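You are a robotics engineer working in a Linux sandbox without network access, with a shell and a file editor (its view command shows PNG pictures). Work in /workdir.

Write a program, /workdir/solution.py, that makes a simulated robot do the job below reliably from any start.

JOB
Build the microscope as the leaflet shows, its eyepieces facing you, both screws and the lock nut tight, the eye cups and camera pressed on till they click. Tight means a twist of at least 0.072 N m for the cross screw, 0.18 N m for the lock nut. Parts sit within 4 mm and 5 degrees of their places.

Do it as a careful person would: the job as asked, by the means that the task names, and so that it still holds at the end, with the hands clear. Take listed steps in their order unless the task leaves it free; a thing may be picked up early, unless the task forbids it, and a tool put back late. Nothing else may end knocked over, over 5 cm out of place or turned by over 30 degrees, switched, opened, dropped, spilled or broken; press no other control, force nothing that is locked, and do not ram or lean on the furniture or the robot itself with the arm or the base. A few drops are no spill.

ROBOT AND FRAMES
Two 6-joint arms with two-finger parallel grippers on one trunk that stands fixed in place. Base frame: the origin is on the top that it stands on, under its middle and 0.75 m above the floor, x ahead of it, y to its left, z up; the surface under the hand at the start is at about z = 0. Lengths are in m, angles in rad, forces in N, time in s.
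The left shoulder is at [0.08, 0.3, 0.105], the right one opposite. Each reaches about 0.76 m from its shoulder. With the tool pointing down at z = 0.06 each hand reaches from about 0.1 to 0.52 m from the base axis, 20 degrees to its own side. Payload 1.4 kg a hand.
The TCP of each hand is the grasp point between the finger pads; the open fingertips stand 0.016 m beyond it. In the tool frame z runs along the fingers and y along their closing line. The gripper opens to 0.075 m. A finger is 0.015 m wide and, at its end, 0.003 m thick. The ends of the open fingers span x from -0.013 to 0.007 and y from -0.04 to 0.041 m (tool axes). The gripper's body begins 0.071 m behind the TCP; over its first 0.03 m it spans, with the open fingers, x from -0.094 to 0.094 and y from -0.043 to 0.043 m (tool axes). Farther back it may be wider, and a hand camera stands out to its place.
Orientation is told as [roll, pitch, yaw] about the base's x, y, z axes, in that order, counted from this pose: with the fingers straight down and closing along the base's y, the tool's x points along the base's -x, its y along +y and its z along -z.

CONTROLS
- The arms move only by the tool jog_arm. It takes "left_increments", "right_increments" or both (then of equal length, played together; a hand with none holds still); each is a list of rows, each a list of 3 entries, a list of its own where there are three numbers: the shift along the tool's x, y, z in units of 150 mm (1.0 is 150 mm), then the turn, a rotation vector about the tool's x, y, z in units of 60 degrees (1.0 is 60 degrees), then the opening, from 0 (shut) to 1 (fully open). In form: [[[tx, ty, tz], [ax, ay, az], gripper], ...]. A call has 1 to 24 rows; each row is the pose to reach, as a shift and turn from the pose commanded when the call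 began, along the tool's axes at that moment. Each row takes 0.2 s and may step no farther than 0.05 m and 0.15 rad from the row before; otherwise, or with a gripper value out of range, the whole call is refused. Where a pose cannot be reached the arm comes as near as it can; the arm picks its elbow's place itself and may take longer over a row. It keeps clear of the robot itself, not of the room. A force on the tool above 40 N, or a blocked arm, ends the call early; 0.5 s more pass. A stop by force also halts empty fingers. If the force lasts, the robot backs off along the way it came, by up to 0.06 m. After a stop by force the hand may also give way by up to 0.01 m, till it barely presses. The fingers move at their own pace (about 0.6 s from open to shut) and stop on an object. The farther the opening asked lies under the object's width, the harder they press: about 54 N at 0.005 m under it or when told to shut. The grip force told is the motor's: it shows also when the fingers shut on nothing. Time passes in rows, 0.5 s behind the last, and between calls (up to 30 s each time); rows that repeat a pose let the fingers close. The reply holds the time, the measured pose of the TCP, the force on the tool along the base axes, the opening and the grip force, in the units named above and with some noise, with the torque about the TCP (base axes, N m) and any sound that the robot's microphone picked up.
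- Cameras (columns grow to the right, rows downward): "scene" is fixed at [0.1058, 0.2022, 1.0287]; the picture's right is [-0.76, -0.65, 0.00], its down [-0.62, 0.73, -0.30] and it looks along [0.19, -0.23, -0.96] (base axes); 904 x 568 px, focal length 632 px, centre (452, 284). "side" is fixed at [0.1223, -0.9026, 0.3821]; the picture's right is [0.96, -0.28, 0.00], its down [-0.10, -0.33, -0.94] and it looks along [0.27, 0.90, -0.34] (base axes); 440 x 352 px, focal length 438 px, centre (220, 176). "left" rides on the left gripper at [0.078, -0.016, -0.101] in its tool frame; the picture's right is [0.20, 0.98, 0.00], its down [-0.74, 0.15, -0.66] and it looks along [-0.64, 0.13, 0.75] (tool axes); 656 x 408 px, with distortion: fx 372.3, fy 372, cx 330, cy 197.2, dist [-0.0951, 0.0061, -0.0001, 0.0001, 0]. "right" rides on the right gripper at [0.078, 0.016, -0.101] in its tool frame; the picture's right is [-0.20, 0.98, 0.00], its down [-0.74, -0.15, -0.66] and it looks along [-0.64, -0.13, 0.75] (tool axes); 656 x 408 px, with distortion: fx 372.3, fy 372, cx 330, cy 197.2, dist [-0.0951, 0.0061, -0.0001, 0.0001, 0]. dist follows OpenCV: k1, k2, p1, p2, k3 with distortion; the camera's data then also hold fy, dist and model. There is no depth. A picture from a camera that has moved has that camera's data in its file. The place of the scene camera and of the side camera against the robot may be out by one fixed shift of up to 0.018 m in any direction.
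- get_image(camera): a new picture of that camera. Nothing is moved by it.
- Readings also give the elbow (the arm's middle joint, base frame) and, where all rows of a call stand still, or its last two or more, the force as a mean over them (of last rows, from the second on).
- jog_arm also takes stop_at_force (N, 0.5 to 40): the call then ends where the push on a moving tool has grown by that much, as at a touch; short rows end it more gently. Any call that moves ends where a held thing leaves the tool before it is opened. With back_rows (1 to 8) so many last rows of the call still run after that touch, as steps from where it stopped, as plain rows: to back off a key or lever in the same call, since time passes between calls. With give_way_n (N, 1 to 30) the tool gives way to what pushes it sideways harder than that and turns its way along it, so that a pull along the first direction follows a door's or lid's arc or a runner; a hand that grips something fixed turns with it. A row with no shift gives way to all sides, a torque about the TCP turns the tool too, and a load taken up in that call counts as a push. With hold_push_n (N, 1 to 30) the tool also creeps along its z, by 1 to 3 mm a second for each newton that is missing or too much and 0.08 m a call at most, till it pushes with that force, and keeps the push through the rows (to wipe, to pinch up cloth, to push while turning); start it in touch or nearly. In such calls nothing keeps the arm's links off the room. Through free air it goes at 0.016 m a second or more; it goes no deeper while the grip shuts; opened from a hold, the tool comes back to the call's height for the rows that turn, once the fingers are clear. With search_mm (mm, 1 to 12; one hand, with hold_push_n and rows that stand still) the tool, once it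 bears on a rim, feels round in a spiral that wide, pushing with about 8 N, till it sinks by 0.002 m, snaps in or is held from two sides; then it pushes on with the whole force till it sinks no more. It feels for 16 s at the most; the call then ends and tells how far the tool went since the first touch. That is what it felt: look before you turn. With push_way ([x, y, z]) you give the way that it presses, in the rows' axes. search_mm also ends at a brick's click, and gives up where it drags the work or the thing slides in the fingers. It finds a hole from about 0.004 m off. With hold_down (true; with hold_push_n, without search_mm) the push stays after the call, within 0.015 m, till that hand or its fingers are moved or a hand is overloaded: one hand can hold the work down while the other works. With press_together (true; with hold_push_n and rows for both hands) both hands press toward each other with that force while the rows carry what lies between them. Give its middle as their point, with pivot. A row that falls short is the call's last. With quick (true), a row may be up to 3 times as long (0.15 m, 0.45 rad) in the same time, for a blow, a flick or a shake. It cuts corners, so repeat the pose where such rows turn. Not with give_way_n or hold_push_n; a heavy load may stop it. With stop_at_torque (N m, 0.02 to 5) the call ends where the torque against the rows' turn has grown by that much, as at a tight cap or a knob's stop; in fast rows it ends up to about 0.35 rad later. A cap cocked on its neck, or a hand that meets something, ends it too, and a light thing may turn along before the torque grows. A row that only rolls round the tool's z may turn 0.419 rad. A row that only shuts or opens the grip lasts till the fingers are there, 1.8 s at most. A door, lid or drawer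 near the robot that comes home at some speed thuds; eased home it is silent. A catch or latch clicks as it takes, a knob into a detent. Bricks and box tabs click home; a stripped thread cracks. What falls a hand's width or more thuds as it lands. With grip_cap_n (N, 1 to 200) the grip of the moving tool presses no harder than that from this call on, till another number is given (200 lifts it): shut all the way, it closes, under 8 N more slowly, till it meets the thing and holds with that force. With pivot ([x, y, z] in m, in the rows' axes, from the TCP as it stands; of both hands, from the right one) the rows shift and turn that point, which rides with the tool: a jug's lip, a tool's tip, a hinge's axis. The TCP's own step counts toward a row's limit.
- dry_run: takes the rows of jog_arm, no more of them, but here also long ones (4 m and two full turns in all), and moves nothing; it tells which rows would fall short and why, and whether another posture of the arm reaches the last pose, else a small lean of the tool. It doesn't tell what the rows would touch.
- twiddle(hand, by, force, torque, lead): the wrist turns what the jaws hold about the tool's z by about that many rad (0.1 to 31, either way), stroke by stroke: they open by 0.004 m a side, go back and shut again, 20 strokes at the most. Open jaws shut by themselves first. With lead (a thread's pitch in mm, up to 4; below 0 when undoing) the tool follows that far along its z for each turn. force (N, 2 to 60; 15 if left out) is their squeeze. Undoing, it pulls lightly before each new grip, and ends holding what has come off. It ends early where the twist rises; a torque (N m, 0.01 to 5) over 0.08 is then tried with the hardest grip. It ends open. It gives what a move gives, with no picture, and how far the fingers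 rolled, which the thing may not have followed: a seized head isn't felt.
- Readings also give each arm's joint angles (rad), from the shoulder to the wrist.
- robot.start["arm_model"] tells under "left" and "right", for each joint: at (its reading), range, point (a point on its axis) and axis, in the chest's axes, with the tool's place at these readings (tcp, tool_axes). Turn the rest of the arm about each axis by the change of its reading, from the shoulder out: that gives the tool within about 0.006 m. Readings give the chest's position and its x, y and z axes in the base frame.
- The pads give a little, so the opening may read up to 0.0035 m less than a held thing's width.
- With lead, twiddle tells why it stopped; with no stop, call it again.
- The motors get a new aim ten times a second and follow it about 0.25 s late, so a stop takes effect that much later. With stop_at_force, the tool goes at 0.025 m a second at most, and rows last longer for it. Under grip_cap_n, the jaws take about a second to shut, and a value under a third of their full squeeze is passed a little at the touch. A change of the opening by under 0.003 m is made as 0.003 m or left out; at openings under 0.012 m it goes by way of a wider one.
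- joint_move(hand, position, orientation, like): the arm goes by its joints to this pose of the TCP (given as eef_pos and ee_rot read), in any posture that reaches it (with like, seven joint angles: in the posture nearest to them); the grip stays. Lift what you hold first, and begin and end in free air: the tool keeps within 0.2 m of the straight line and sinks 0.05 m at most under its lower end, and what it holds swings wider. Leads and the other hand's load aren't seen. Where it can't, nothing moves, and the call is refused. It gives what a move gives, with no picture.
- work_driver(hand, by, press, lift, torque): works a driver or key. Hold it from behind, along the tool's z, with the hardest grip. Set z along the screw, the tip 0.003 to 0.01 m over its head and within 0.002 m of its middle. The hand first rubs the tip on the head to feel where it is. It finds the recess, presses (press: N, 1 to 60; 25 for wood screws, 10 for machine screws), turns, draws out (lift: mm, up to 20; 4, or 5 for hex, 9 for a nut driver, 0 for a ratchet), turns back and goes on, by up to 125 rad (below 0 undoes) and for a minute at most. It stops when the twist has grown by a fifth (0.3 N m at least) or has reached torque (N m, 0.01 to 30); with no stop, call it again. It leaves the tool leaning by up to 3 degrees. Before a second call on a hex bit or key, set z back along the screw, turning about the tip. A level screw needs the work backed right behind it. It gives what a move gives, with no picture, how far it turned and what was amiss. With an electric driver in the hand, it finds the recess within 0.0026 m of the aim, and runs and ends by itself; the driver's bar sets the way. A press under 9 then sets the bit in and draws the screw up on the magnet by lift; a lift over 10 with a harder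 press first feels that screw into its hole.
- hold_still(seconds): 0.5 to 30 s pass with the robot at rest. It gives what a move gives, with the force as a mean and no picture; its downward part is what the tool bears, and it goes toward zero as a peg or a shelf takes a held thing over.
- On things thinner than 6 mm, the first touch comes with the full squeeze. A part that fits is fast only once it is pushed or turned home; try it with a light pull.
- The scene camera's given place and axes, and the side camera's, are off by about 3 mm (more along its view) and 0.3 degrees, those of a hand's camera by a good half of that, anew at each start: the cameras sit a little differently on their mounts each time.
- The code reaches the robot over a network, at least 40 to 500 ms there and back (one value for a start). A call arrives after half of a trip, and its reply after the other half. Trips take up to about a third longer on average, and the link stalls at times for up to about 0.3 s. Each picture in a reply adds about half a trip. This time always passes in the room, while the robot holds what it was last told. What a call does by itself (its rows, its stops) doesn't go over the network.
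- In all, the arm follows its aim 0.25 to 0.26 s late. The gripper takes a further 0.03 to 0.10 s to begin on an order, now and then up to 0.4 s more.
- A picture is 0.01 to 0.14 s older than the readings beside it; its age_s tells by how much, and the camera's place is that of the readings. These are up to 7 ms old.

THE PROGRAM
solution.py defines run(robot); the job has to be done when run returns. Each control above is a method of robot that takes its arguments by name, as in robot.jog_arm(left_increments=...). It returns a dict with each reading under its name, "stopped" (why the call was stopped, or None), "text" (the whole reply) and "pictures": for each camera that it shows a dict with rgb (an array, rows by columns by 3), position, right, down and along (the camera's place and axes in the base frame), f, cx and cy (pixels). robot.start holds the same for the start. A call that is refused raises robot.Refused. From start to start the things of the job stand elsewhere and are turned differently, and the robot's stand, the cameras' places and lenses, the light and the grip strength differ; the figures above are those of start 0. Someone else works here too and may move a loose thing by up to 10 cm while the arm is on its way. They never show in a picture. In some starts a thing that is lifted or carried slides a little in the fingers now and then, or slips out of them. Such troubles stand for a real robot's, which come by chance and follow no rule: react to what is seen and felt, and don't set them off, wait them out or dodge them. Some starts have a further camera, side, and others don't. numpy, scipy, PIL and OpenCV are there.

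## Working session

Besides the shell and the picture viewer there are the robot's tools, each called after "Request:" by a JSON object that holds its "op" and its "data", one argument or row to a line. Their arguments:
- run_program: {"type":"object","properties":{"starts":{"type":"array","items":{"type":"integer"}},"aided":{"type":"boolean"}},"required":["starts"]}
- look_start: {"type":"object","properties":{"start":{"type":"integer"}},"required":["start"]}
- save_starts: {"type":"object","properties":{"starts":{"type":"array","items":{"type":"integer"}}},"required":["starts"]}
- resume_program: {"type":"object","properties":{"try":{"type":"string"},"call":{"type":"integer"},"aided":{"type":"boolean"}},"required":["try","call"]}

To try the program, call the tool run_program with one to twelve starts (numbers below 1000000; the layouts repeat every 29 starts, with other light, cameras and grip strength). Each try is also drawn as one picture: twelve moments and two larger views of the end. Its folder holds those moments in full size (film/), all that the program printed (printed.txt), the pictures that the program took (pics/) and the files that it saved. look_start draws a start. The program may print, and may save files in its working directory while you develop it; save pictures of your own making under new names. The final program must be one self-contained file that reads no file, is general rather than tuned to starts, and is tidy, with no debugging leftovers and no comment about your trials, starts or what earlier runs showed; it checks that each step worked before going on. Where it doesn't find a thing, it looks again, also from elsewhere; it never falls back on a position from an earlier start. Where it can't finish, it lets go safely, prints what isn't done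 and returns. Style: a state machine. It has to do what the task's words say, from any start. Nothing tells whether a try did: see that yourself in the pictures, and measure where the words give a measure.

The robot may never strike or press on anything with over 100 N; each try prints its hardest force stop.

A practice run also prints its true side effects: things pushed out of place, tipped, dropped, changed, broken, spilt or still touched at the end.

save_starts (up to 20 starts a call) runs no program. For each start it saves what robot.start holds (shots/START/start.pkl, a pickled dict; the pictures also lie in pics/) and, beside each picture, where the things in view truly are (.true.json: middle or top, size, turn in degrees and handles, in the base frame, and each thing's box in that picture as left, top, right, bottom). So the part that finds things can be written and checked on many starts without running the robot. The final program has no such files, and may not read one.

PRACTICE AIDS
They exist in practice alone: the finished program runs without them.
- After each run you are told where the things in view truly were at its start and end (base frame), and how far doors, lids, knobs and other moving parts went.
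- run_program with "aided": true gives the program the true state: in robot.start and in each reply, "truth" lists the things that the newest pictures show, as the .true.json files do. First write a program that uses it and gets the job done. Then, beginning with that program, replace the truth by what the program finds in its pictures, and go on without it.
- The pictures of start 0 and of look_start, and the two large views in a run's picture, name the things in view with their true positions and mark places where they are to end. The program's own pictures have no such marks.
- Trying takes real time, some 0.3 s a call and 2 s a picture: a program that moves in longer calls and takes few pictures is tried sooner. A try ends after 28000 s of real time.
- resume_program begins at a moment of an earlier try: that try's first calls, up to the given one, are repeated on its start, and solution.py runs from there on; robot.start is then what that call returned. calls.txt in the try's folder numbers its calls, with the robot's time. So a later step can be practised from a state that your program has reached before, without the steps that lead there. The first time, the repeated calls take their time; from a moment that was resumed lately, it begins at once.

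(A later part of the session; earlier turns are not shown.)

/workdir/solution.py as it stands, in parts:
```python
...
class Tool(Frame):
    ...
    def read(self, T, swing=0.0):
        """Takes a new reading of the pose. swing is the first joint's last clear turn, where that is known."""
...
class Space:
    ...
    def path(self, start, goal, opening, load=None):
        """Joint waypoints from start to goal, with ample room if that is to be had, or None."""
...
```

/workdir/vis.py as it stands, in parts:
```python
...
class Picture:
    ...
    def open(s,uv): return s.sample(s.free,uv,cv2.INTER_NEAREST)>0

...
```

Request:
{"op": "run_program", "data": {
  "starts": [136,137,138,139,140,141,142,143,144,145]
}}

```text
start 136: the program ran to its end; ended at 2665 s after 1673 calls; force stops 0; side effects: none; picture: runs/092_start136/film.png
truly, at the start (base frame, m): microscope base middle [0.362, -0.49, 0.015], turned -90.0 degrees; stage disc middle [0.224, -0.342, 0.004], turned 130.0 degrees; stage clip middle [0.497, -0.492, 0.009], turned -27.0 degrees; stage clip middle [0.095, -0.5, 0.009], turned 131.0 degrees; upright column middle [0.498, -0.187, 0.089], turned -34.0 degrees; long spacer middle [0.491, -0.297, 0.035], turned 136.0 degrees; ring lamp middle [0.392, -0.29, 0.01], turned 180.0 degrees; short spacer middle [0.363, -0.152, 0.01], turned -120.0 degrees; focus arm middle [0.184, -0.192, 0.025], turned -3.0 degrees; zoom barrel middle [0.334, -0.776, 0.051], turned 1.0 degrees; binocular head middle [0.507, -0.803, 0.031], turned 21.0 degrees; eyepiece middle [0.314, -0.333, 0.022], turned 70.0 degrees; eyepiece middle [0.072, -0.587, 0.022], turned 18.0 degrees; camera tube middle [0.136, -0.642, 0.021], turned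 -97.0 degrees; cross screw middle [0.246, -0.424, 0.004], turned -70.0 degrees; cross screw middle [0.455, -0.674, 0.004], turned -57.0 degrees
truly, at the end (base frame, m): microscope base middle [0.362, -0.49, 0.015], turned -90.0 degrees; stage disc middle [0.332, -0.49, 0.022], turned 130.0 degrees; stage clip middle [0.349, -0.524, 0.027], turned 119.0 degrees; stage clip middle [0.35, -0.456, 0.027], turned -117.0 degrees; upright column middle [0.422, -0.49, 0.107], turned 90.0 degrees; long spacer middle [0.422, -0.491, 0.061], turned 90.0 degrees; ring lamp middle [0.363, -0.49, 0.106], turned -90.0 degrees; short spacer middle [0.422, -0.491, 0.126], turned 90.0 degrees; focus arm middle [0.37, -0.49, 0.161], turned -90.0 degrees; zoom barrel middle [0.333, -0.491, 0.159], turned 29.0 degrees; binocular head middle [0.322, -0.49, 0.231], turned -90.0 degrees; eyepiece middle [0.288, -0.521, 0.253], turned 34.0 degrees; eyepiece middle [0.287, -0.46, 0.253], turned 70.0 degrees; camera tube middle [0.347, -0.49, 0.258], turned -52.0 degrees; cross screw middle [0.422, -0.458, 0.02], turned 16.0 degrees; lock nut middle [0.422, -0.49, 0.194], turned -66.0 degrees
The microscope is built.

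start 137: the program ran to its end; ended at 2941 s after 1675 calls; force stops 0; side effects: none; picture: runs/092_start137/film.png
truly, at the start (base frame, m): microscope base middle [0.362, -0.39, 0.015], turned -90.0 degrees; stage disc middle [0.213, -0.428, 0.004], turned 92.0 degrees; stage clip middle [0.144, -0.378, 0.009], turned -113.0 degrees; stage clip middle [0.17, -0.154, 0.009], turned 177.0 degrees; upright column middle [0.486, -0.199, 0.089], turned -95.0 degrees; long spacer middle [0.241, -0.179, 0.035], turned 60.0 degrees; ring lamp middle [0.342, -0.207, 0.01], turned -170.0 degrees; short spacer middle [0.483, 0.01, 0.01], turned -48.0 degrees; focus arm middle [0.364, -0.031, 0.025], turned 86.0 degrees; zoom barrel middle [0.486, -0.59, 0.051], turned 98.0 degrees; binocular head middle [0.372, -0.645, 0.031], turned 65.0 degrees; eyepiece middle [0.119, -0.53, 0.022], turned 81.0 degrees; eyepiece middle [0.347, -0.54, 0.022], turned -27.0 degrees; camera tube middle [0.29, -0.515, 0.021], turned -34.0 degrees; cross screw middle [0.157, -0.274, 0.004], turned 154.0 degrees; cross screw middle [0.087, -0.425, 0.004], turned 118.0 degrees
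truly, at the end (base frame, m): microscope base middle [0.362, -0.39, 0.015], turned -90.0 degrees; stage disc middle [0.333, -0.39, 0.022], turned 107.0 degrees; stage clip middle [0.35, -0.424, 0.027], turned 117.0 degrees; stage clip middle [0.35, -0.356, 0.027], turned -117.0 degrees; upright column middle [0.422, -0.39, 0.107], turned 90.0 degrees; long spacer middle [0.422, -0.39, 0.061], turned 90.0 degrees; ring lamp middle [0.363, -0.39, 0.106], turned -90.0 degrees; short spacer middle [0.422, -0.39, 0.126], turned -90.0 degrees; focus arm middle [0.37, -0.39, 0.161], turned -90.0 degrees; zoom barrel middle [0.333, -0.39, 0.159], turned 112.0 degrees; binocular head middle [0.322, -0.391, 0.231], turned -88.0 degrees; eyepiece middle [0.287, -0.361, 0.253], turned 174.0 degrees; eyepiece middle [0.289, -0.423, 0.253], turned 35.0 degrees; camera tube middle [0.347, -0.39, 0.258], turned -33.0 degrees; cross screw middle [0.422, -0.358, 0.02], turned 44.0 degrees; cross screw middle [0.422, -0.422, 0.02], turned -162.0 degrees
The microscope is built.

start 138: the program ran to its end; ended at 2631 s after 1371 calls; force stops 2, the hardest at 40 N; side effects: none; picture: runs/092_start138/film.png
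truly, at the start (base frame, m): microscope base middle [0.397, -0.075, 0.015], turned -81.0 degrees; stage disc middle [0.255, 0.086, 0.004], turned -90.0 degrees; stage clip middle [0.102, 0.064, 0.009], turned 78.0 degrees; stage clip middle [0.35, -0.364, 0.009], turned -93.0 degrees; upright column middle [0.478, 0.104, 0.089], turned 98.0 degrees; long spacer middle [0.216, 0.179, 0.035], turned -141.0 degrees; ring lamp middle [0.392, 0.11, 0.01], turned 180.0 degrees; short spacer middle [0.416, 0.275, 0.01], turned 157.0 degrees; focus arm middle [0.305, 0.205, 0.025], turned 180.0 degrees; zoom barrel middle [0.425, -0.238, 0.051], turned 163.0 degrees; binocular head middle [0.578, -0.379, 0.031], turned 105.0 degrees; eyepiece middle [0.236, -0.093, 0.022], turned 127.0 degrees; eyepiece middle [0.414, -0.342, 0.022], turned -120.0 degrees; camera tube middle [0.355, -0.28, 0.021], turned 162.0 degrees; cross screw middle [0.194, -0.379, 0.004], turned 125.0 degrees; cross screw middle [0.35, -0.22, 0.004], turned -101.0 degrees
truly, at the end (base frame, m): microscope base middle [0.399, -0.074, 0.015], turned -82.0 degrees; stage disc middle [0.37, -0.078, 0.022], turned -98.0 degrees; stage clip middle [0.391, -0.109, 0.027], turned 126.0 degrees; stage clip middle [0.382, -0.042, 0.027], turned -110.0 degrees; upright column middle [0.459, -0.066, 0.107], turned 98.0 degrees; long spacer middle [0.459, -0.066, 0.061], turned 98.0 degrees; ring lamp middle [0.4, -0.074, 0.106], turned -82.0 degrees; short spacer middle [0.459, -0.066, 0.126], turned 98.0 degrees; focus arm middle [0.407, -0.073, 0.161], turned -82.0 degrees; zoom barrel middle [0.37, -0.078, 0.159], turned -175.0 degrees; binocular head middle [0.36, -0.08, 0.231], turned -81.0 degrees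; eyepiece middle [0.33, -0.115, 0.253], turned -25.0 degrees; eyepiece middle [0.321, -0.054, 0.253], turned -70.0 degrees; camera tube middle [0.385, -0.076, 0.258], turned -159.0 degrees; cross screw middle [0.455, -0.034, 0.02], turned 43.0 degrees; lock nut middle [0.459, -0.066, 0.194], turned -76.0 degrees
The microscope is built.

start 139: the program ran to its end; ended at 2677 s after 1564 calls; force stops 0; side effects: none; picture: runs/092_start139/film.png
truly, at the start (base frame, m): microscope base middle [0.392, -0.076, 0.015], turned 87.0 degrees; stage disc middle [0.161, -0.093, 0.004], turned 43.0 degrees; stage clip middle [0.417, 0.111, 0.009], turned 86.0 degrees; stage clip middle [0.145, -0.158, 0.009], turned -178.0 degrees; upright column middle [0.589, 0.196, 0.089], turned -180.0 degrees; long spacer middle [0.529, 0.317, 0.035], turned 148.0 degrees; ring lamp middle [0.31, 0.122, 0.01], turned 176.0 degrees; short spacer middle [0.498, 0.149, 0.01], turned -169.0 degrees; focus arm middle [0.302, 0.264, 0.025], turned -87.0 degrees; zoom barrel middle [0.464, -0.221, 0.051], turned -118.0 degrees; binocular head middle [0.579, -0.42, 0.031], turned 89.0 degrees; eyepiece middle [0.431, -0.394, 0.022], turned 89.0 degrees; eyepiece middle [0.285, -0.29, 0.022], turned -64.0 degrees; camera tube middle [0.225, -0.337, 0.021], turned -64.0 degrees; cross screw middle [0.235, 0.032, 0.004], turned -50.0 degrees; cross screw middle [0.241, -0.087, 0.004], turned 159.0 degrees
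truly, at the end (base frame, m): microscope base middle [0.382, -0.074, 0.015], turned -84.0 degrees; stage disc middle [0.353, -0.077, 0.022], turned -101.0 degrees; stage clip middle [0.366, -0.042, 0.027], turned -111.0 degrees; stage clip middle [0.373, -0.109, 0.027], turned 124.0 degrees; upright column middle [0.442, -0.068, 0.107], turned 96.0 degrees; long spacer middle [0.441, -0.068, 0.061], turned 96.0 degrees; ring lamp middle [0.382, -0.074, 0.106], turned -84.0 degrees; short spacer middle [0.442, -0.068, 0.126], turned 96.0 degrees; focus arm middle [0.389, -0.074, 0.161], turned -84.0 degrees; zoom barrel middle [0.353, -0.078, 0.159], turned 144.0 degrees; binocular head middle [0.342, -0.079, 0.231], turned -83.0 degrees; eyepiece middle [0.304, -0.052, 0.253], turned 149.0 degrees; eyepiece middle [0.311, -0.114, 0.253], turned -18.0 degrees; camera tube middle [0.367, -0.076, 0.258], turned -88.0 degrees; lock nut middle [0.442, -0.068, 0.194], turned 153.0 degrees; eye cup middle [0.296, -0.116, 0.268], turned 124.0 degrees
The microscope is built.

start 140: the program ran to its end; ended at 2922 s after 1463 calls; force stops 1, the hardest at 40 N; side effects: none; picture: runs/092_start140/film.png
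truly, at the start (base frame, m): microscope base middle [0.362, -0.19, 0.015], turned -90.0 degrees; stage disc middle [0.227, -0.006, 0.004], turned 163.0 degrees; stage clip middle [0.159, -0.067, 0.009], turned -96.0 degrees; stage clip middle [0.203, -0.192, 0.009], turned -21.0 degrees; upright column middle [0.553, 0.146, 0.089], turned 73.0 degrees; long spacer middle [0.456, 0.027, 0.035], turned -86.0 degrees; ring lamp middle [0.345, -0.013, 0.01], turned 171.0 degrees; short spacer middle [0.144, 0.044, 0.01], turned 62.0 degrees; focus arm middle [0.369, 0.161, 0.025], turned 76.0 degrees; zoom barrel middle [0.458, -0.324, 0.051], turned -73.0 degrees; binocular head middle [0.585, -0.512, 0.031], turned -40.0 degrees; eyepiece middle [0.312, -0.312, 0.022], turned -97.0 degrees; eyepiece middle [0.462, -0.036, 0.022], turned -161.0 degrees; camera tube middle [0.282, -0.364, 0.021], turned -40.0 degrees; cross screw middle [0.381, -0.295, 0.004], turned -57.0 degrees; cross screw middle [0.2, -0.449, 0.004], turned 171.0 degrees
truly, at the end (base frame, m): microscope base middle [0.363, -0.19, 0.015], turned -91.0 degrees; stage disc middle [0.333, -0.19, 0.022], turned 117.0 degrees; stage clip middle [0.351, -0.157, 0.027], turned -118.0 degrees; stage clip middle [0.35, -0.224, 0.027], turned 117.0 degrees; upright column middle [0.424, -0.191, 0.107], turned 89.0 degrees; long spacer middle [0.424, -0.191, 0.061], turned -91.0 degrees; ring lamp middle [0.364, -0.191, 0.106], turned -91.0 degrees; short spacer middle [0.424, -0.192, 0.126], turned -91.0 degrees; focus arm middle [0.371, -0.191, 0.161], turned -91.0 degrees; zoom barrel middle [0.334, -0.19, 0.159], turned -44.0 degrees; binocular head middle [0.324, -0.19, 0.231], turned -90.0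 degrees; eyepiece middle [0.289, -0.159, 0.253], turned -62.0 degrees; eyepiece middle [0.289, -0.221, 0.253], turned -15.0 degrees; camera tube middle [0.349, -0.19, 0.258], turned -69.0 degrees; cross screw middle [0.424, -0.159, 0.02], turned 101.0 degrees; lock nut middle [0.424, -0.191, 0.194], turned -90.0 degrees
The microscope is built.

start 141: the program ran to its end; ended at 3064 s after 1464 calls; force stops 0; side effects: none; picture: runs/092_start141/film.png
truly, at the start (base frame, m): microscope base middle [0.356, -0.069, 0.015], turned -94.0 degrees; stage disc middle [0.116, 0.023, 0.004], turned -109.0 degrees; stage clip middle [0.187, 0.112, 0.009], turned 100.0 degrees; stage clip middle [0.331, -0.286, 0.009], turned 16.0 degrees; upright column middle [0.477, 0.075, 0.089], turned -90.0 degrees; long spacer middle [0.224, 0.191, 0.035], turned 131.0 degrees; ring lamp middle [0.392, 0.11, 0.01], turned 180.0 degrees; short spacer middle [0.546, 0.17, 0.01], turned 99.0 degrees; focus arm middle [0.575, 0.286, 0.025], turned 24.0 degrees; zoom barrel middle [0.463, -0.219, 0.051], turned 167.0 degrees; binocular head middle [0.495, -0.375, 0.031], turned -88.0 degrees; eyepiece middle [0.164, -0.157, 0.022], turned 129.0 degrees; eyepiece middle [0.276, -0.195, 0.022], turned -177.0 degrees; camera tube middle [0.291, -0.341, 0.021], turned 109.0 degrees; cross screw middle [0.321, 0.089, 0.004], turned 68.0 degrees; cross screw middle [0.149, 0.159, 0.004], turned 155.0 degrees
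truly, at the end (base frame, m): microscope base middle [0.358, -0.068, 0.015], turned -95.0 degrees; stage disc middle [0.328, -0.065, 0.022], turned -145.0 degrees; stage clip middle [0.349, -0.034, 0.027], turned -122.0 degrees; upright column middle [0.418, -0.074, 0.107], turned -95.0 degrees; long spacer middle [0.418, -0.074, 0.061], turned 84.0 degrees; ring lamp middle [0.359, -0.069, 0.106], turned -95.0 degrees; short spacer middle [0.418, -0.074, 0.126], turned 85.0 degrees; focus arm middle [0.366, -0.069, 0.161], turned -95.0 degrees; zoom barrel middle [0.329, -0.066, 0.159], turned -170.0 degrees; binocular head middle [0.318, -0.065, 0.231], turned -95.0 degrees; eyepiece middle [0.281, -0.093, 0.253], turned -17.0 degrees; eyepiece middle [0.286, -0.031, 0.253], turned -113.0 degrees; camera tube middle [0.344, -0.067, 0.258], turned -136.0 degrees; cross screw middle [0.421, -0.042, 0.02], turned 54.0 degrees; lock nut middle [0.418, -0.074, 0.194], turned -154.0 degrees; eye cup middle [0.266, -0.092, 0.268], turned 52.0 degrees
The microscope is built.

start 142: the program ran to its end; ended at 2345 s after 1407 calls; force stops 0; side effects: none; picture: runs/092_start142/film.png
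truly, at the start (base frame, m): microscope base middle [0.406, -0.078, 0.015], turned -83.0 degrees; stage disc middle [0.165, 0.166, 0.004], turned -124.0 degrees; stage clip middle [0.165, 0.051, 0.009], turned -139.0 degrees; stage clip middle [0.219, 0.009, 0.009], turned 60.0 degrees; upright column middle [0.554, 0.183, 0.089], turned -118.0 degrees; long spacer middle [0.625, 0.282, 0.035], turned 152.0 degrees; ring lamp middle [0.392, 0.11, 0.01], turned 180.0 degrees; short spacer middle [0.454, 0.25, 0.01], turned 87.0 degrees; focus arm middle [0.307, 0.188, 0.025], turned 180.0 degrees; zoom barrel middle [0.473, -0.221, 0.051], turned -93.0 degrees; binocular head middle [0.449, -0.336, 0.031], turned -87.0 degrees; eyepiece middle [0.084, -0.077, 0.022], turned -96.0 degrees; eyepiece middle [0.595, -0.414, 0.022], turned 74.0 degrees; camera tube middle [0.284, -0.225, 0.021], turned 156.0 degrees; cross screw middle [0.415, -0.263, 0.004], turned -100.0 degrees; lock nut middle [0.479, 0.092, 0.009], turned 118.0 degrees
truly, at the end (base frame, m): microscope base middle [0.406, -0.078, 0.015], turned -83.0 degrees; stage disc middle [0.376, -0.081, 0.022], turned 140.0 degrees; stage clip middle [0.389, -0.046, 0.027], turned -111.0 degrees; stage clip middle [0.397, -0.113, 0.027], turned 124.0 degrees; upright column middle [0.466, -0.071, 0.107], turned -83.0 degrees; long spacer middle [0.466, -0.071, 0.061], turned 97.0 degrees; ring lamp middle [0.407, -0.078, 0.106], turned -83.0 degrees; short spacer middle [0.466, -0.071, 0.126], turned 97.0 degrees; focus arm middle [0.413, -0.078, 0.161], turned -83.0 degrees; zoom barrel middle [0.377, -0.082, 0.159], turned -71.0 degrees; binocular head middle [0.366, -0.083, 0.231], turned -84.0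 degrees; eyepiece middle [0.328, -0.056, 0.253], turned -108.0 degrees; eyepiece middle [0.335, -0.117, 0.253], turned 165.0 degrees; camera tube middle [0.391, -0.08, 0.258], turned -122.0 degrees; cross screw middle [0.462, -0.039, 0.02], turned 62.0 degrees; lock nut middle [0.466, -0.071, 0.194], turned 21.0 degrees
The microscope is built.

start 143: the program ran to its end; ended at 2469 s after 1559 calls; force stops 0; side effects: none; picture: runs/092_start143/film.png
truly, at the start (base frame, m): microscope base middle [0.378, -0.268, 0.015], turned -92.0 degrees; stage disc middle [0.174, 0.021, 0.004], turned 128.0 degrees; stage clip middle [0.279, -0.158, 0.009], turned 178.0 degrees; stage clip middle [0.11, -0.449, 0.009], turned -147.0 degrees; upright column middle [0.485, -0.122, 0.089], turned -101.0 degrees; long spacer middle [0.164, -0.184, 0.035], turned 43.0 degrees; ring lamp middle [0.388, -0.041, 0.01], turned -179.0 degrees; short spacer middle [0.654, -0.006, 0.01], turned 88.0 degrees; focus arm middle [0.278, -0.014, 0.025], turned -170.0 degrees; zoom barrel middle [0.468, -0.489, 0.051], turned 94.0 degrees; binocular head middle [0.57, -0.612, 0.031], turned 63.0 degrees; eyepiece middle [0.247, -0.479, 0.022], turned 112.0 degrees; eyepiece middle [0.344, -0.538, 0.022], turned 129.0 degrees; camera tube middle [0.304, -0.418, 0.021], turned -114.0 degrees; cross screw middle [0.241, -0.327, 0.004], turned -168.0 degrees; cross screw middle [0.28, -0.548, 0.004], turned 113.0 degrees
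truly, at the end (base frame, m): microscope base middle [0.378, -0.268, 0.015], turned -92.0 degrees; stage disc middle [0.348, -0.267, 0.022], turned 50.0 degrees; stage clip middle [0.367, -0.235, 0.027], turned -120.0 degrees; stage clip middle [0.365, -0.301, 0.027], turned 114.0 degrees; upright column middle [0.438, -0.271, 0.107], turned 88.0 degrees; long spacer middle [0.438, -0.271, 0.061], turned -92.0 degrees; ring lamp middle [0.378, -0.269, 0.106], turned -92.0 degrees; focus arm middle [0.386, -0.269, 0.161], turned -92.0 degrees; zoom barrel middle [0.348, -0.268, 0.159], turned 2.0 degrees; binocular head middle [0.338, -0.267, 0.231], turned -92.0 degrees; eyepiece middle [0.305, -0.235, 0.253], turned -168.0 degrees; eyepiece middle [0.302, -0.297, 0.253], turned 166.0 degrees; camera tube middle [0.363, -0.268, 0.258], turned -67.0 degrees; cross screw middle [0.437, -0.302, 0.02], turned -141.0 degrees; cross screw middle [0.439, -0.238, 0.02], turned 74.0 degrees; lock nut middle [0.438, -0.271, 0.194], turned -28.0 degrees
The microscope is built.

start 144: the program ran to its end; ended at 2292 s after 1485 calls; force stops 0; side effects: none; picture: runs/092_start144/film.png
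truly, at the start (base frame, m): microscope base middle [0.389, -0.368, 0.015], turned -91.0 degrees; stage disc middle [0.224, -0.288, 0.004], turned -8.0 degrees; stage clip middle [0.137, -0.103, 0.009], turned 29.0 degrees; stage clip middle [0.142, -0.407, 0.009], turned 154.0 degrees; upright column middle [0.481, -0.186, 0.089], turned -83.0 degrees; long spacer middle [0.561, -0.128, 0.035], turned -164.0 degrees; ring lamp middle [0.392, -0.19, 0.01], turned 180.0 degrees; short spacer middle [0.397, -0.041, 0.01], turned 176.0 degrees; focus arm middle [0.307, -0.112, 0.025], turned 180.0 degrees; zoom barrel middle [0.466, -0.515, 0.051], turned -104.0 degrees; binocular head middle [0.613, -0.696, 0.031], turned 79.0 degrees; eyepiece middle [0.428, -0.645, 0.022], turned 177.0 degrees; eyepiece middle [0.08, -0.523, 0.022], turned -90.0 degrees; camera tube middle [0.393, -0.529, 0.021], turned -151.0 degrees; cross screw middle [0.11, -0.569, 0.004], turned 55.0 degrees; lock nut middle [0.139, -0.24, 0.009], turned 79.0 degrees
truly, at the end (base frame, m): microscope base middle [0.389, -0.368, 0.015], turned -91.0 degrees; stage disc middle [0.359, -0.367, 0.022], turned -9.0 degrees; stage clip middle [0.377, -0.334, 0.027], turned -119.0 degrees; stage clip middle [0.375, -0.401, 0.027], turned 116.0 degrees; upright column middle [0.449, -0.37, 0.107], turned -91.0 degrees; long spacer middle [0.449, -0.37, 0.061], turned -92.0 degrees; ring lamp middle [0.389, -0.368, 0.106], turned -91.0 degrees; short spacer middle [0.449, -0.37, 0.126], turned 88.0 degrees; focus arm middle [0.396, -0.368, 0.161], turned -91.0 degrees; zoom barrel middle [0.359, -0.367, 0.159], turned -75.0 degrees; binocular head middle [0.349, -0.367, 0.231], turned -93.0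 degrees; eyepiece middle [0.313, -0.396, 0.253], turned 106.0 degrees; eyepiece middle [0.316, -0.334, 0.253], turned -24.0 degrees; camera tube middle [0.374, -0.368, 0.258], turned -169.0 degrees; cross screw middle [0.449, -0.338, 0.02], turned 42.0 degrees; lock nut middle [0.449, -0.37, 0.194], turned -149.0 degrees
The microscope is built.

start 145: the program ran to its end; ended at 2975 s after 1610 calls; force stops 0; side effects: none; picture: runs/092_start145/film.png
truly, at the start (base frame, m): microscope base middle [0.333, -0.063, 0.015], turned -89.0 degrees; stage disc middle [0.175, 0.202, 0.004], turned 153.0 degrees; stage clip middle [0.501, -0.084, 0.009], turned -89.0 degrees; stage clip middle [0.136, 0.104, 0.009], turned 96.0 degrees; upright column middle [0.575, 0.214, 0.089], turned 10.0 degrees; long spacer middle [0.452, 0.286, 0.035], turned -13.0 degrees; ring lamp middle [0.392, 0.11, 0.01], turned 180.0 degrees; short spacer middle [0.544, 0.324, 0.01], turned -137.0 degrees; focus arm middle [0.324, 0.249, 0.025], turned -104.0 degrees; zoom barrel middle [0.485, -0.23, 0.051], turned -99.0 degrees; binocular head middle [0.423, -0.344, 0.031], turned 11.0 degrees; eyepiece middle [0.55, -0.415, 0.022], turned -94.0 degrees; eyepiece middle [0.31, -0.38, 0.022], turned 139.0 degrees; camera tube middle [0.364, -0.206, 0.021], turned -98.0 degrees; lock nut middle [0.273, 0.063, 0.009], turned -175.0 degrees; eye cup middle [0.283, -0.186, 0.008], turned 83.0 degrees
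truly, at the end (base frame, m): microscope base middle [0.333, -0.063, 0.015], turned -89.0 degrees; stage clip middle [0.321, -0.097, 0.027], turned 119.0 degrees; stage clip middle [0.32, -0.03, 0.027], turned -116.0 degrees; upright column middle [0.393, -0.062, 0.107], turned -89.0 degrees; long spacer middle [0.393, -0.062, 0.061], turned -90.0 degrees; ring lamp middle [0.334, -0.063, 0.106], turned -89.0 degrees; short spacer middle [0.393, -0.062, 0.126], turned 91.0 degrees; focus arm middle [0.341, -0.063, 0.161], turned -89.0 degrees; zoom barrel middle [0.304, -0.063, 0.159], turned 8.0 degrees; binocular head middle [0.293, -0.063, 0.231], turned -88.0 degrees; eyepiece middle [0.26, -0.095, 0.253], turned -30.0 degrees; eyepiece middle [0.258, -0.033, 0.253], turned -132.0 degrees; camera tube middle [0.318, -0.063, 0.258], turned -67.0 degrees; lock nut middle [0.393, -0.062, 0.194], turned 77.0 degrees; eye cup middle [0.244, -0.096, 0.268], turned 51.0 degrees; eye cup middle [0.242, -0.034, 0.268], turned 46.0 degrees
The microscope is built.
```

```bash
cd /workdir; cmp solution.py /tmp/sol_092.py && echo same; ls runs/092_start138 runs/092_start138/film | head -30; cat ends.py; python3 ends.py 92 136 137 138 139 140 141 142 143 144 145; for s in 136 137 138 139 140 141 142 143 144 145; do echo $s scene pictures: $(ls runs/092_start$s/pics | grep scene.png | sort -n | tr '\n' ' '); done
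```

```text
same
runs/092_start138:
calls.txt
film
film.png
pics
printed.txt
solution.py

runs/092_start138/film:
00_0s.png
01_80s.png
02_135s.png
03_259s.png
04_402s.png
05_691s.png
06_856s.png
07_1176s.png
08_1450s.png
09_1960s.png
10_2292s.png
11_2631s.png
# ends.py RUN starts... : crops round the microscope in the last film frame
import sys,glob,cv2,numpy as np
r=int(sys.argv[1]); ims=[]
for s in sys.argv[2:]:
    d=f'/workdir/runs/{r:03d}_start{s}'; im=cv2.imread(sorted(glob.glob(d+'/film/*.png'))[-1])
    f=cv2.imread(d+'/film.png')[600:,:640]
    m=((f[...,0]>200)&(f[...,1]<80)&(f[...,2]>200)); ys,xs=np.nonzero(m); k=im.shape[1]/640
    cx,cy=int(np.median(xs)*k),int(np.median(ys)*k); x0=int(np.clip(cx-105,0,im.shape[1]-210)); y0=int(np.clip(cy-105,0,im.shape[0]-210))
    c=cv2.resize(im[y0:y0+210,x0:x0+210],None,fx=1.55,fy=1.55,interpolation=cv2.INTER_CUBIC); cv2.putText(c,s,(4,18),0,0.6,(0,255,255),2); ims.append(c)
while len(ims)%4: ims.append(ims[0]*0)
cv2.imwrite('/workdir/v/a.png',np.vstack([np.hstack(ims[k:k+4]) for k in range(0,len(ims),4)]))
136 scene pictures: 000_scene.png 007_scene.png 566_scene.png
137 scene pictures: 000_scene.png 007_scene.png
138 scene pictures: 000_scene.png 007_scene.png 050_scene.png 840_scene.png
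139 scene pictures: 000_scene.png 007_scene.png 825_scene.png
140 scene pictures: 000_scene.png 007_scene.png 828_scene.png
141 scene pictures: 000_scene.png 007_scene.png 050_scene.png
142 scene pictures: 000_scene.png 007_scene.png 045_scene.png
143 scene pictures: 000_scene.png 007_scene.png
144 scene pictures: 000_scene.png 007_scene.png
145 scene pictures: 000_scene.png 007_scene.png 051_scene.png
```

View /workdir/v/a.png

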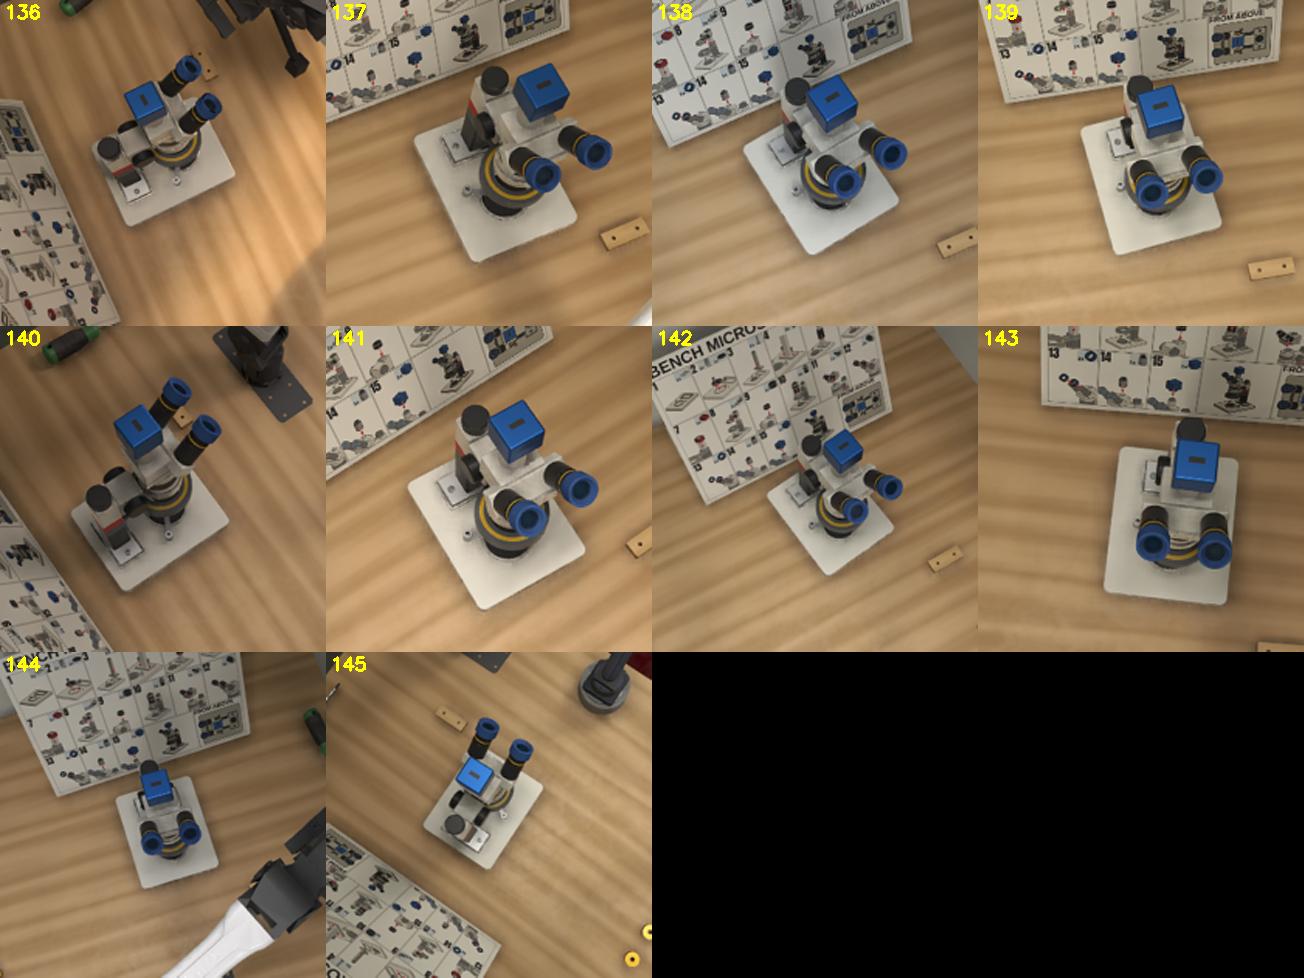

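```bash
cd /workdir && cat > t124.py <<'E'
import glob,os,cv2,numpy as np
rows=[]
for s,n in ((136,566),(138,50),(138,840),(139,825),(140,828),(141,50),(142,45),(145,51)):
    fs=sorted(glob.glob(f'runs/092_start{s}/pics/*.png'),key=lambda f:int(os.path.basename(f).split('_')[0]))
    k=[i for i,f in enumerate(fs) if os.path.basename(f)==f'{n:03d}_scene.png'][0]; ims=[]
    for f in fs[k-4:k]+fs[k+1:k+3]:
        im=cv2.resize(cv2.imread(f),(260,162),interpolation=cv2.INTER_AREA); cv2.putText(im,f'{s} '+os.path.basename(f)[:-4],(3,14),0,0.5,(0,255,255),1); ims.append(im)
    rows.append(np.hstack(ims))
cv2.imwrite('v/a.png',np.vstack(rows))
E
python3 t124.py; grep -c "" solution.py; grep -n "^import\|^from\|print(" solution.py
```

```text
3702
8:import collections
9:import contextlib
10:import copy
11:import functools
12:import itertools
13:import math
15:import cv2
16:import numpy as np
3685:        print("Stopped because %s." % self.trouble)
3698:        print("Not done: %s." % ", ".join(self.undone) if self.undone else "The microscope is built.")
```

View /workdir/v/a.png

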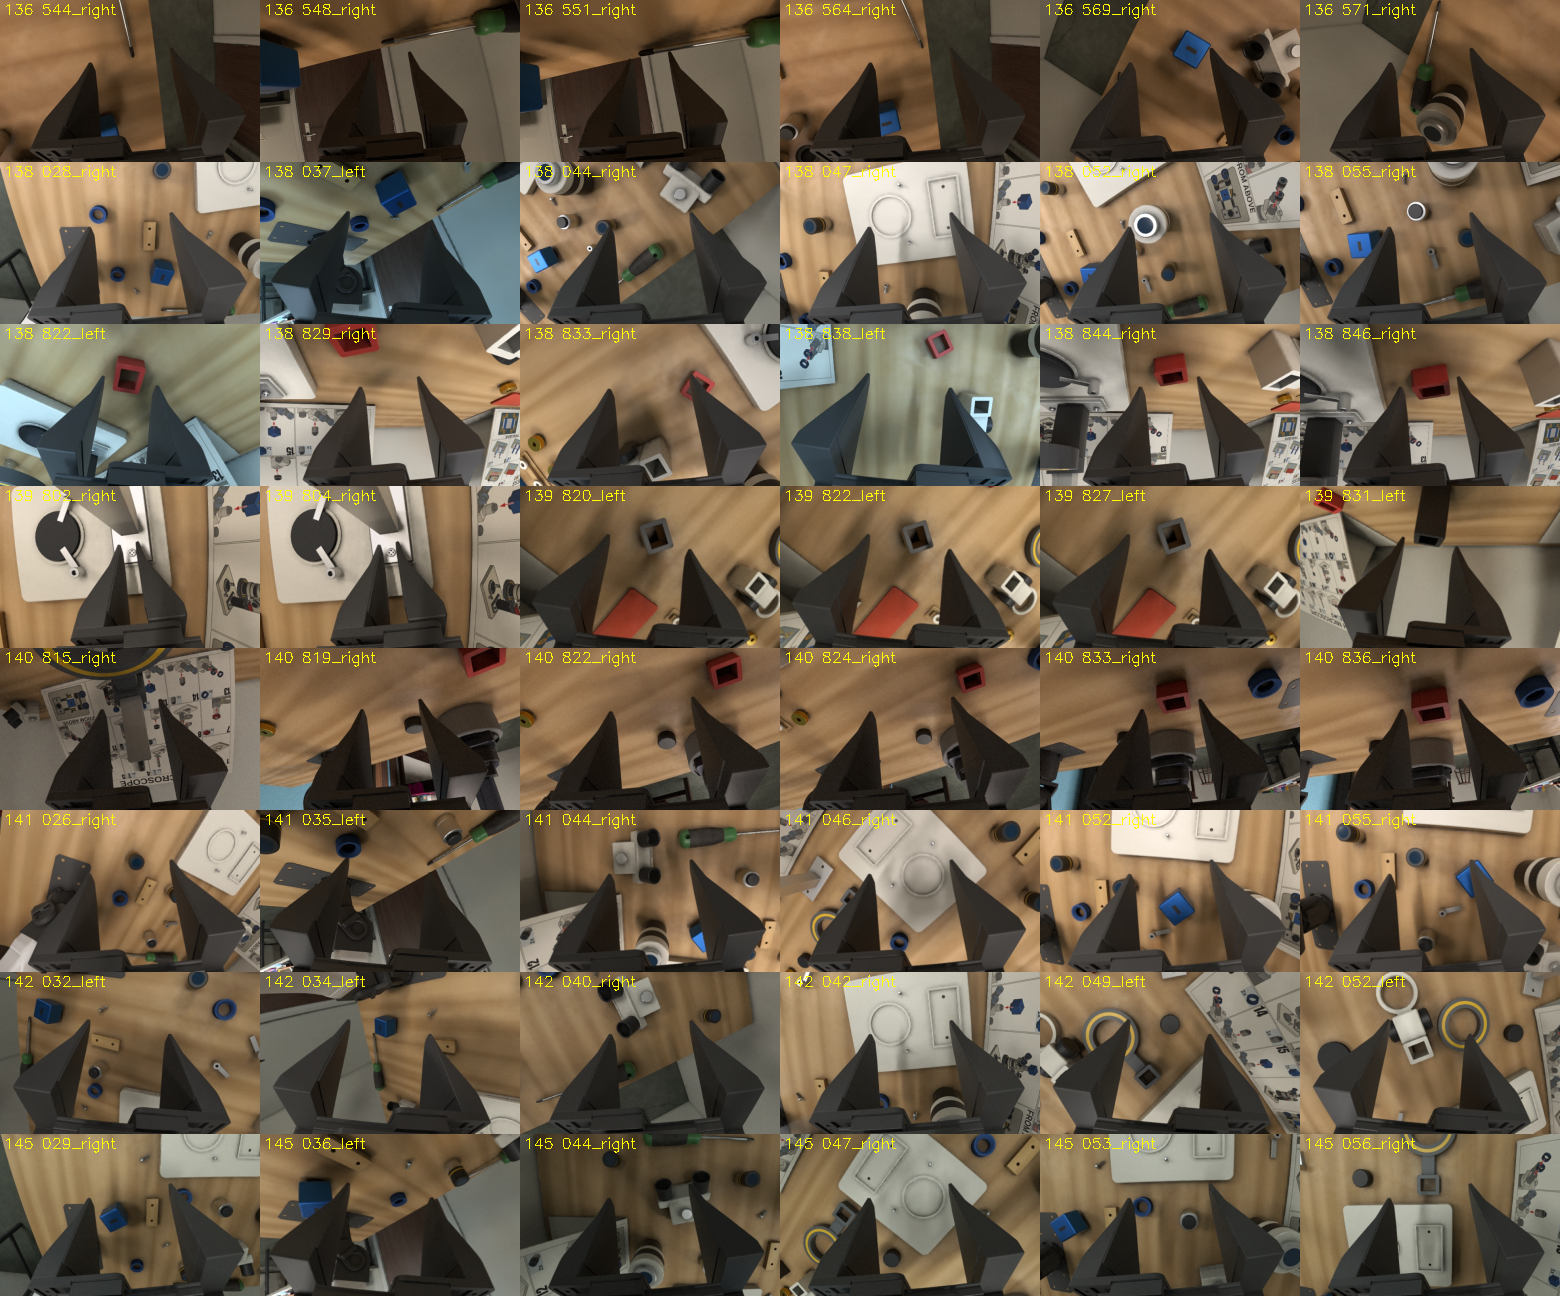

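```bash
cd /workdir && python3 - <<'E'
import cv2,numpy as np,glob
L=[('136','544_right'),('136','551_right'),('136','564_right'),('139','820_left'),('139','827_left'),('139','831_left')]
ims=[]
for s,n in L:
    im=cv2.imread(f'runs/092_start{s}/pics/{n}.png'); im=(255*(im/255)**0.7).astype(np.uint8); im=cv2.resize(im,(492,306)); cv2.putText(im,s+' '+n,(3,16),0,0.55,(0,255,255),1); ims.append(im)
cv2.imwrite('v/a.png',np.vstack([np.hstack(ims[:3]),np.hstack(ims[3:])]))
E
python3 - <<'E'
import glob,os
for s,n in ((136,551),(139,804)):
    fs=sorted(glob.glob(f'/workdir/runs/092_start{s}/pics/*.png'),key=lambda f:int(os.path.basename(f).split('_')[0]))
    k=[i for i,f in enumerate(fs) if os.path.basename(f).startswith(f'{n}_')][0]
    calls=open(f'/workdir/runs/092_start{s}/calls.txt').read().split('\n')
    gi=[i for i,c in enumerate(calls) if 'get_image' in c]; j=gi[k-sum('/000_' in f for f in fs)]
    print(s,'; '.join(calls[j:j+17]))
E
cmp solution.py runs/092_start145/solution.py && echo "final file = tested file"
```

```text
136 500 869.6 s get_image; 501 870.6 s jog_arm; 502 871.5 s jog_arm; 503 872.8 s jog_arm; 504 873.7 s jog_arm; 505 874.7 s jog_arm; 506 875.7 s jog_arm; 507 876.9 s jog_arm; 508 878.4 s jog_arm; 509 879.5 s jog_arm; 510 884.2 s jog_arm; 511 885.6 s jog_arm; 512 885.8 s get_image; 513 891.5 s jog_arm; 514 891.6 s get_image; 515 897.3 s jog_arm; 516 898.5 s jog_arm
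139 744 1372.4 s get_image; 745 1373.8 s jog_arm; 746 1374.7 s jog_arm; 747 1375.6 s jog_arm; 748 1377.5 s jog_arm; 749 1378.6 s jog_arm; 750 1380.1 s jog_arm; 751 1382.3 s jog_arm; 752 1383.4 s jog_arm; 753 1384.9 s jog_arm; 754 1387.2 s jog_arm; 755 1388.9 s jog_arm; 756 1391.4 s jog_arm; 757 1396.2 s jog_arm; 758 1399.1 s jog_arm; 759 1403.7 s jog_arm; 760 1403.9 s get_image
final file = tested file
```

View /workdir/v/a.png

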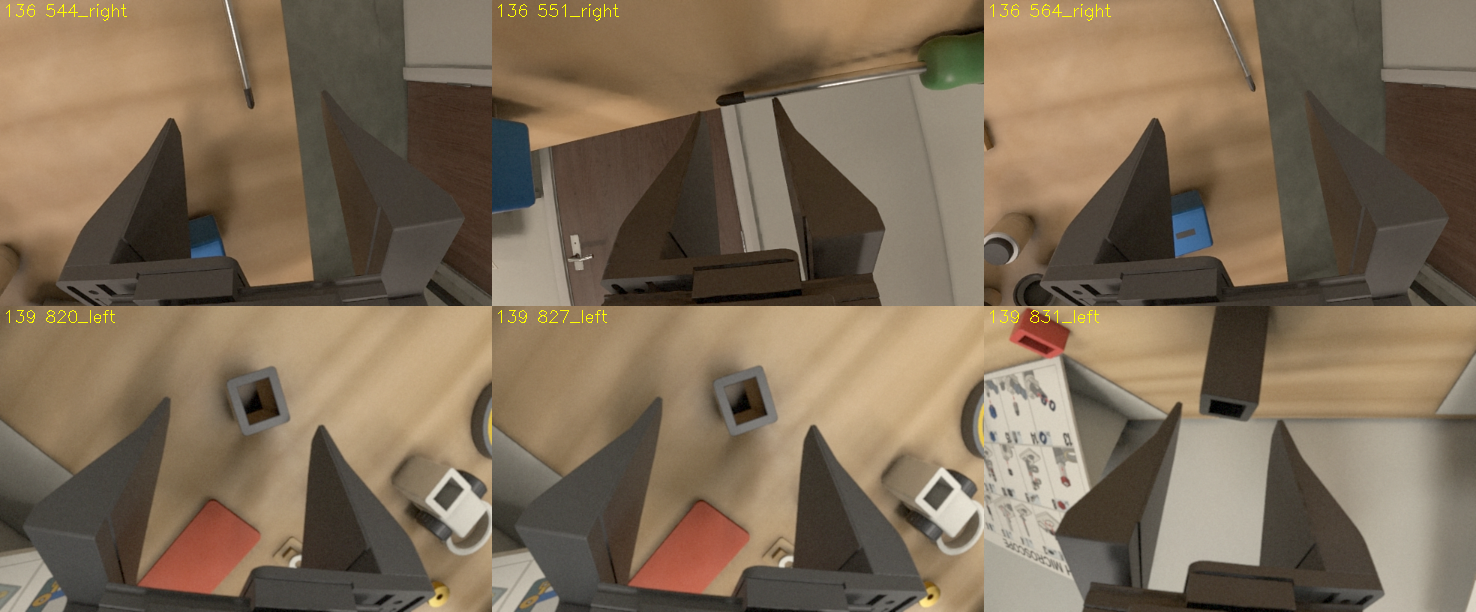

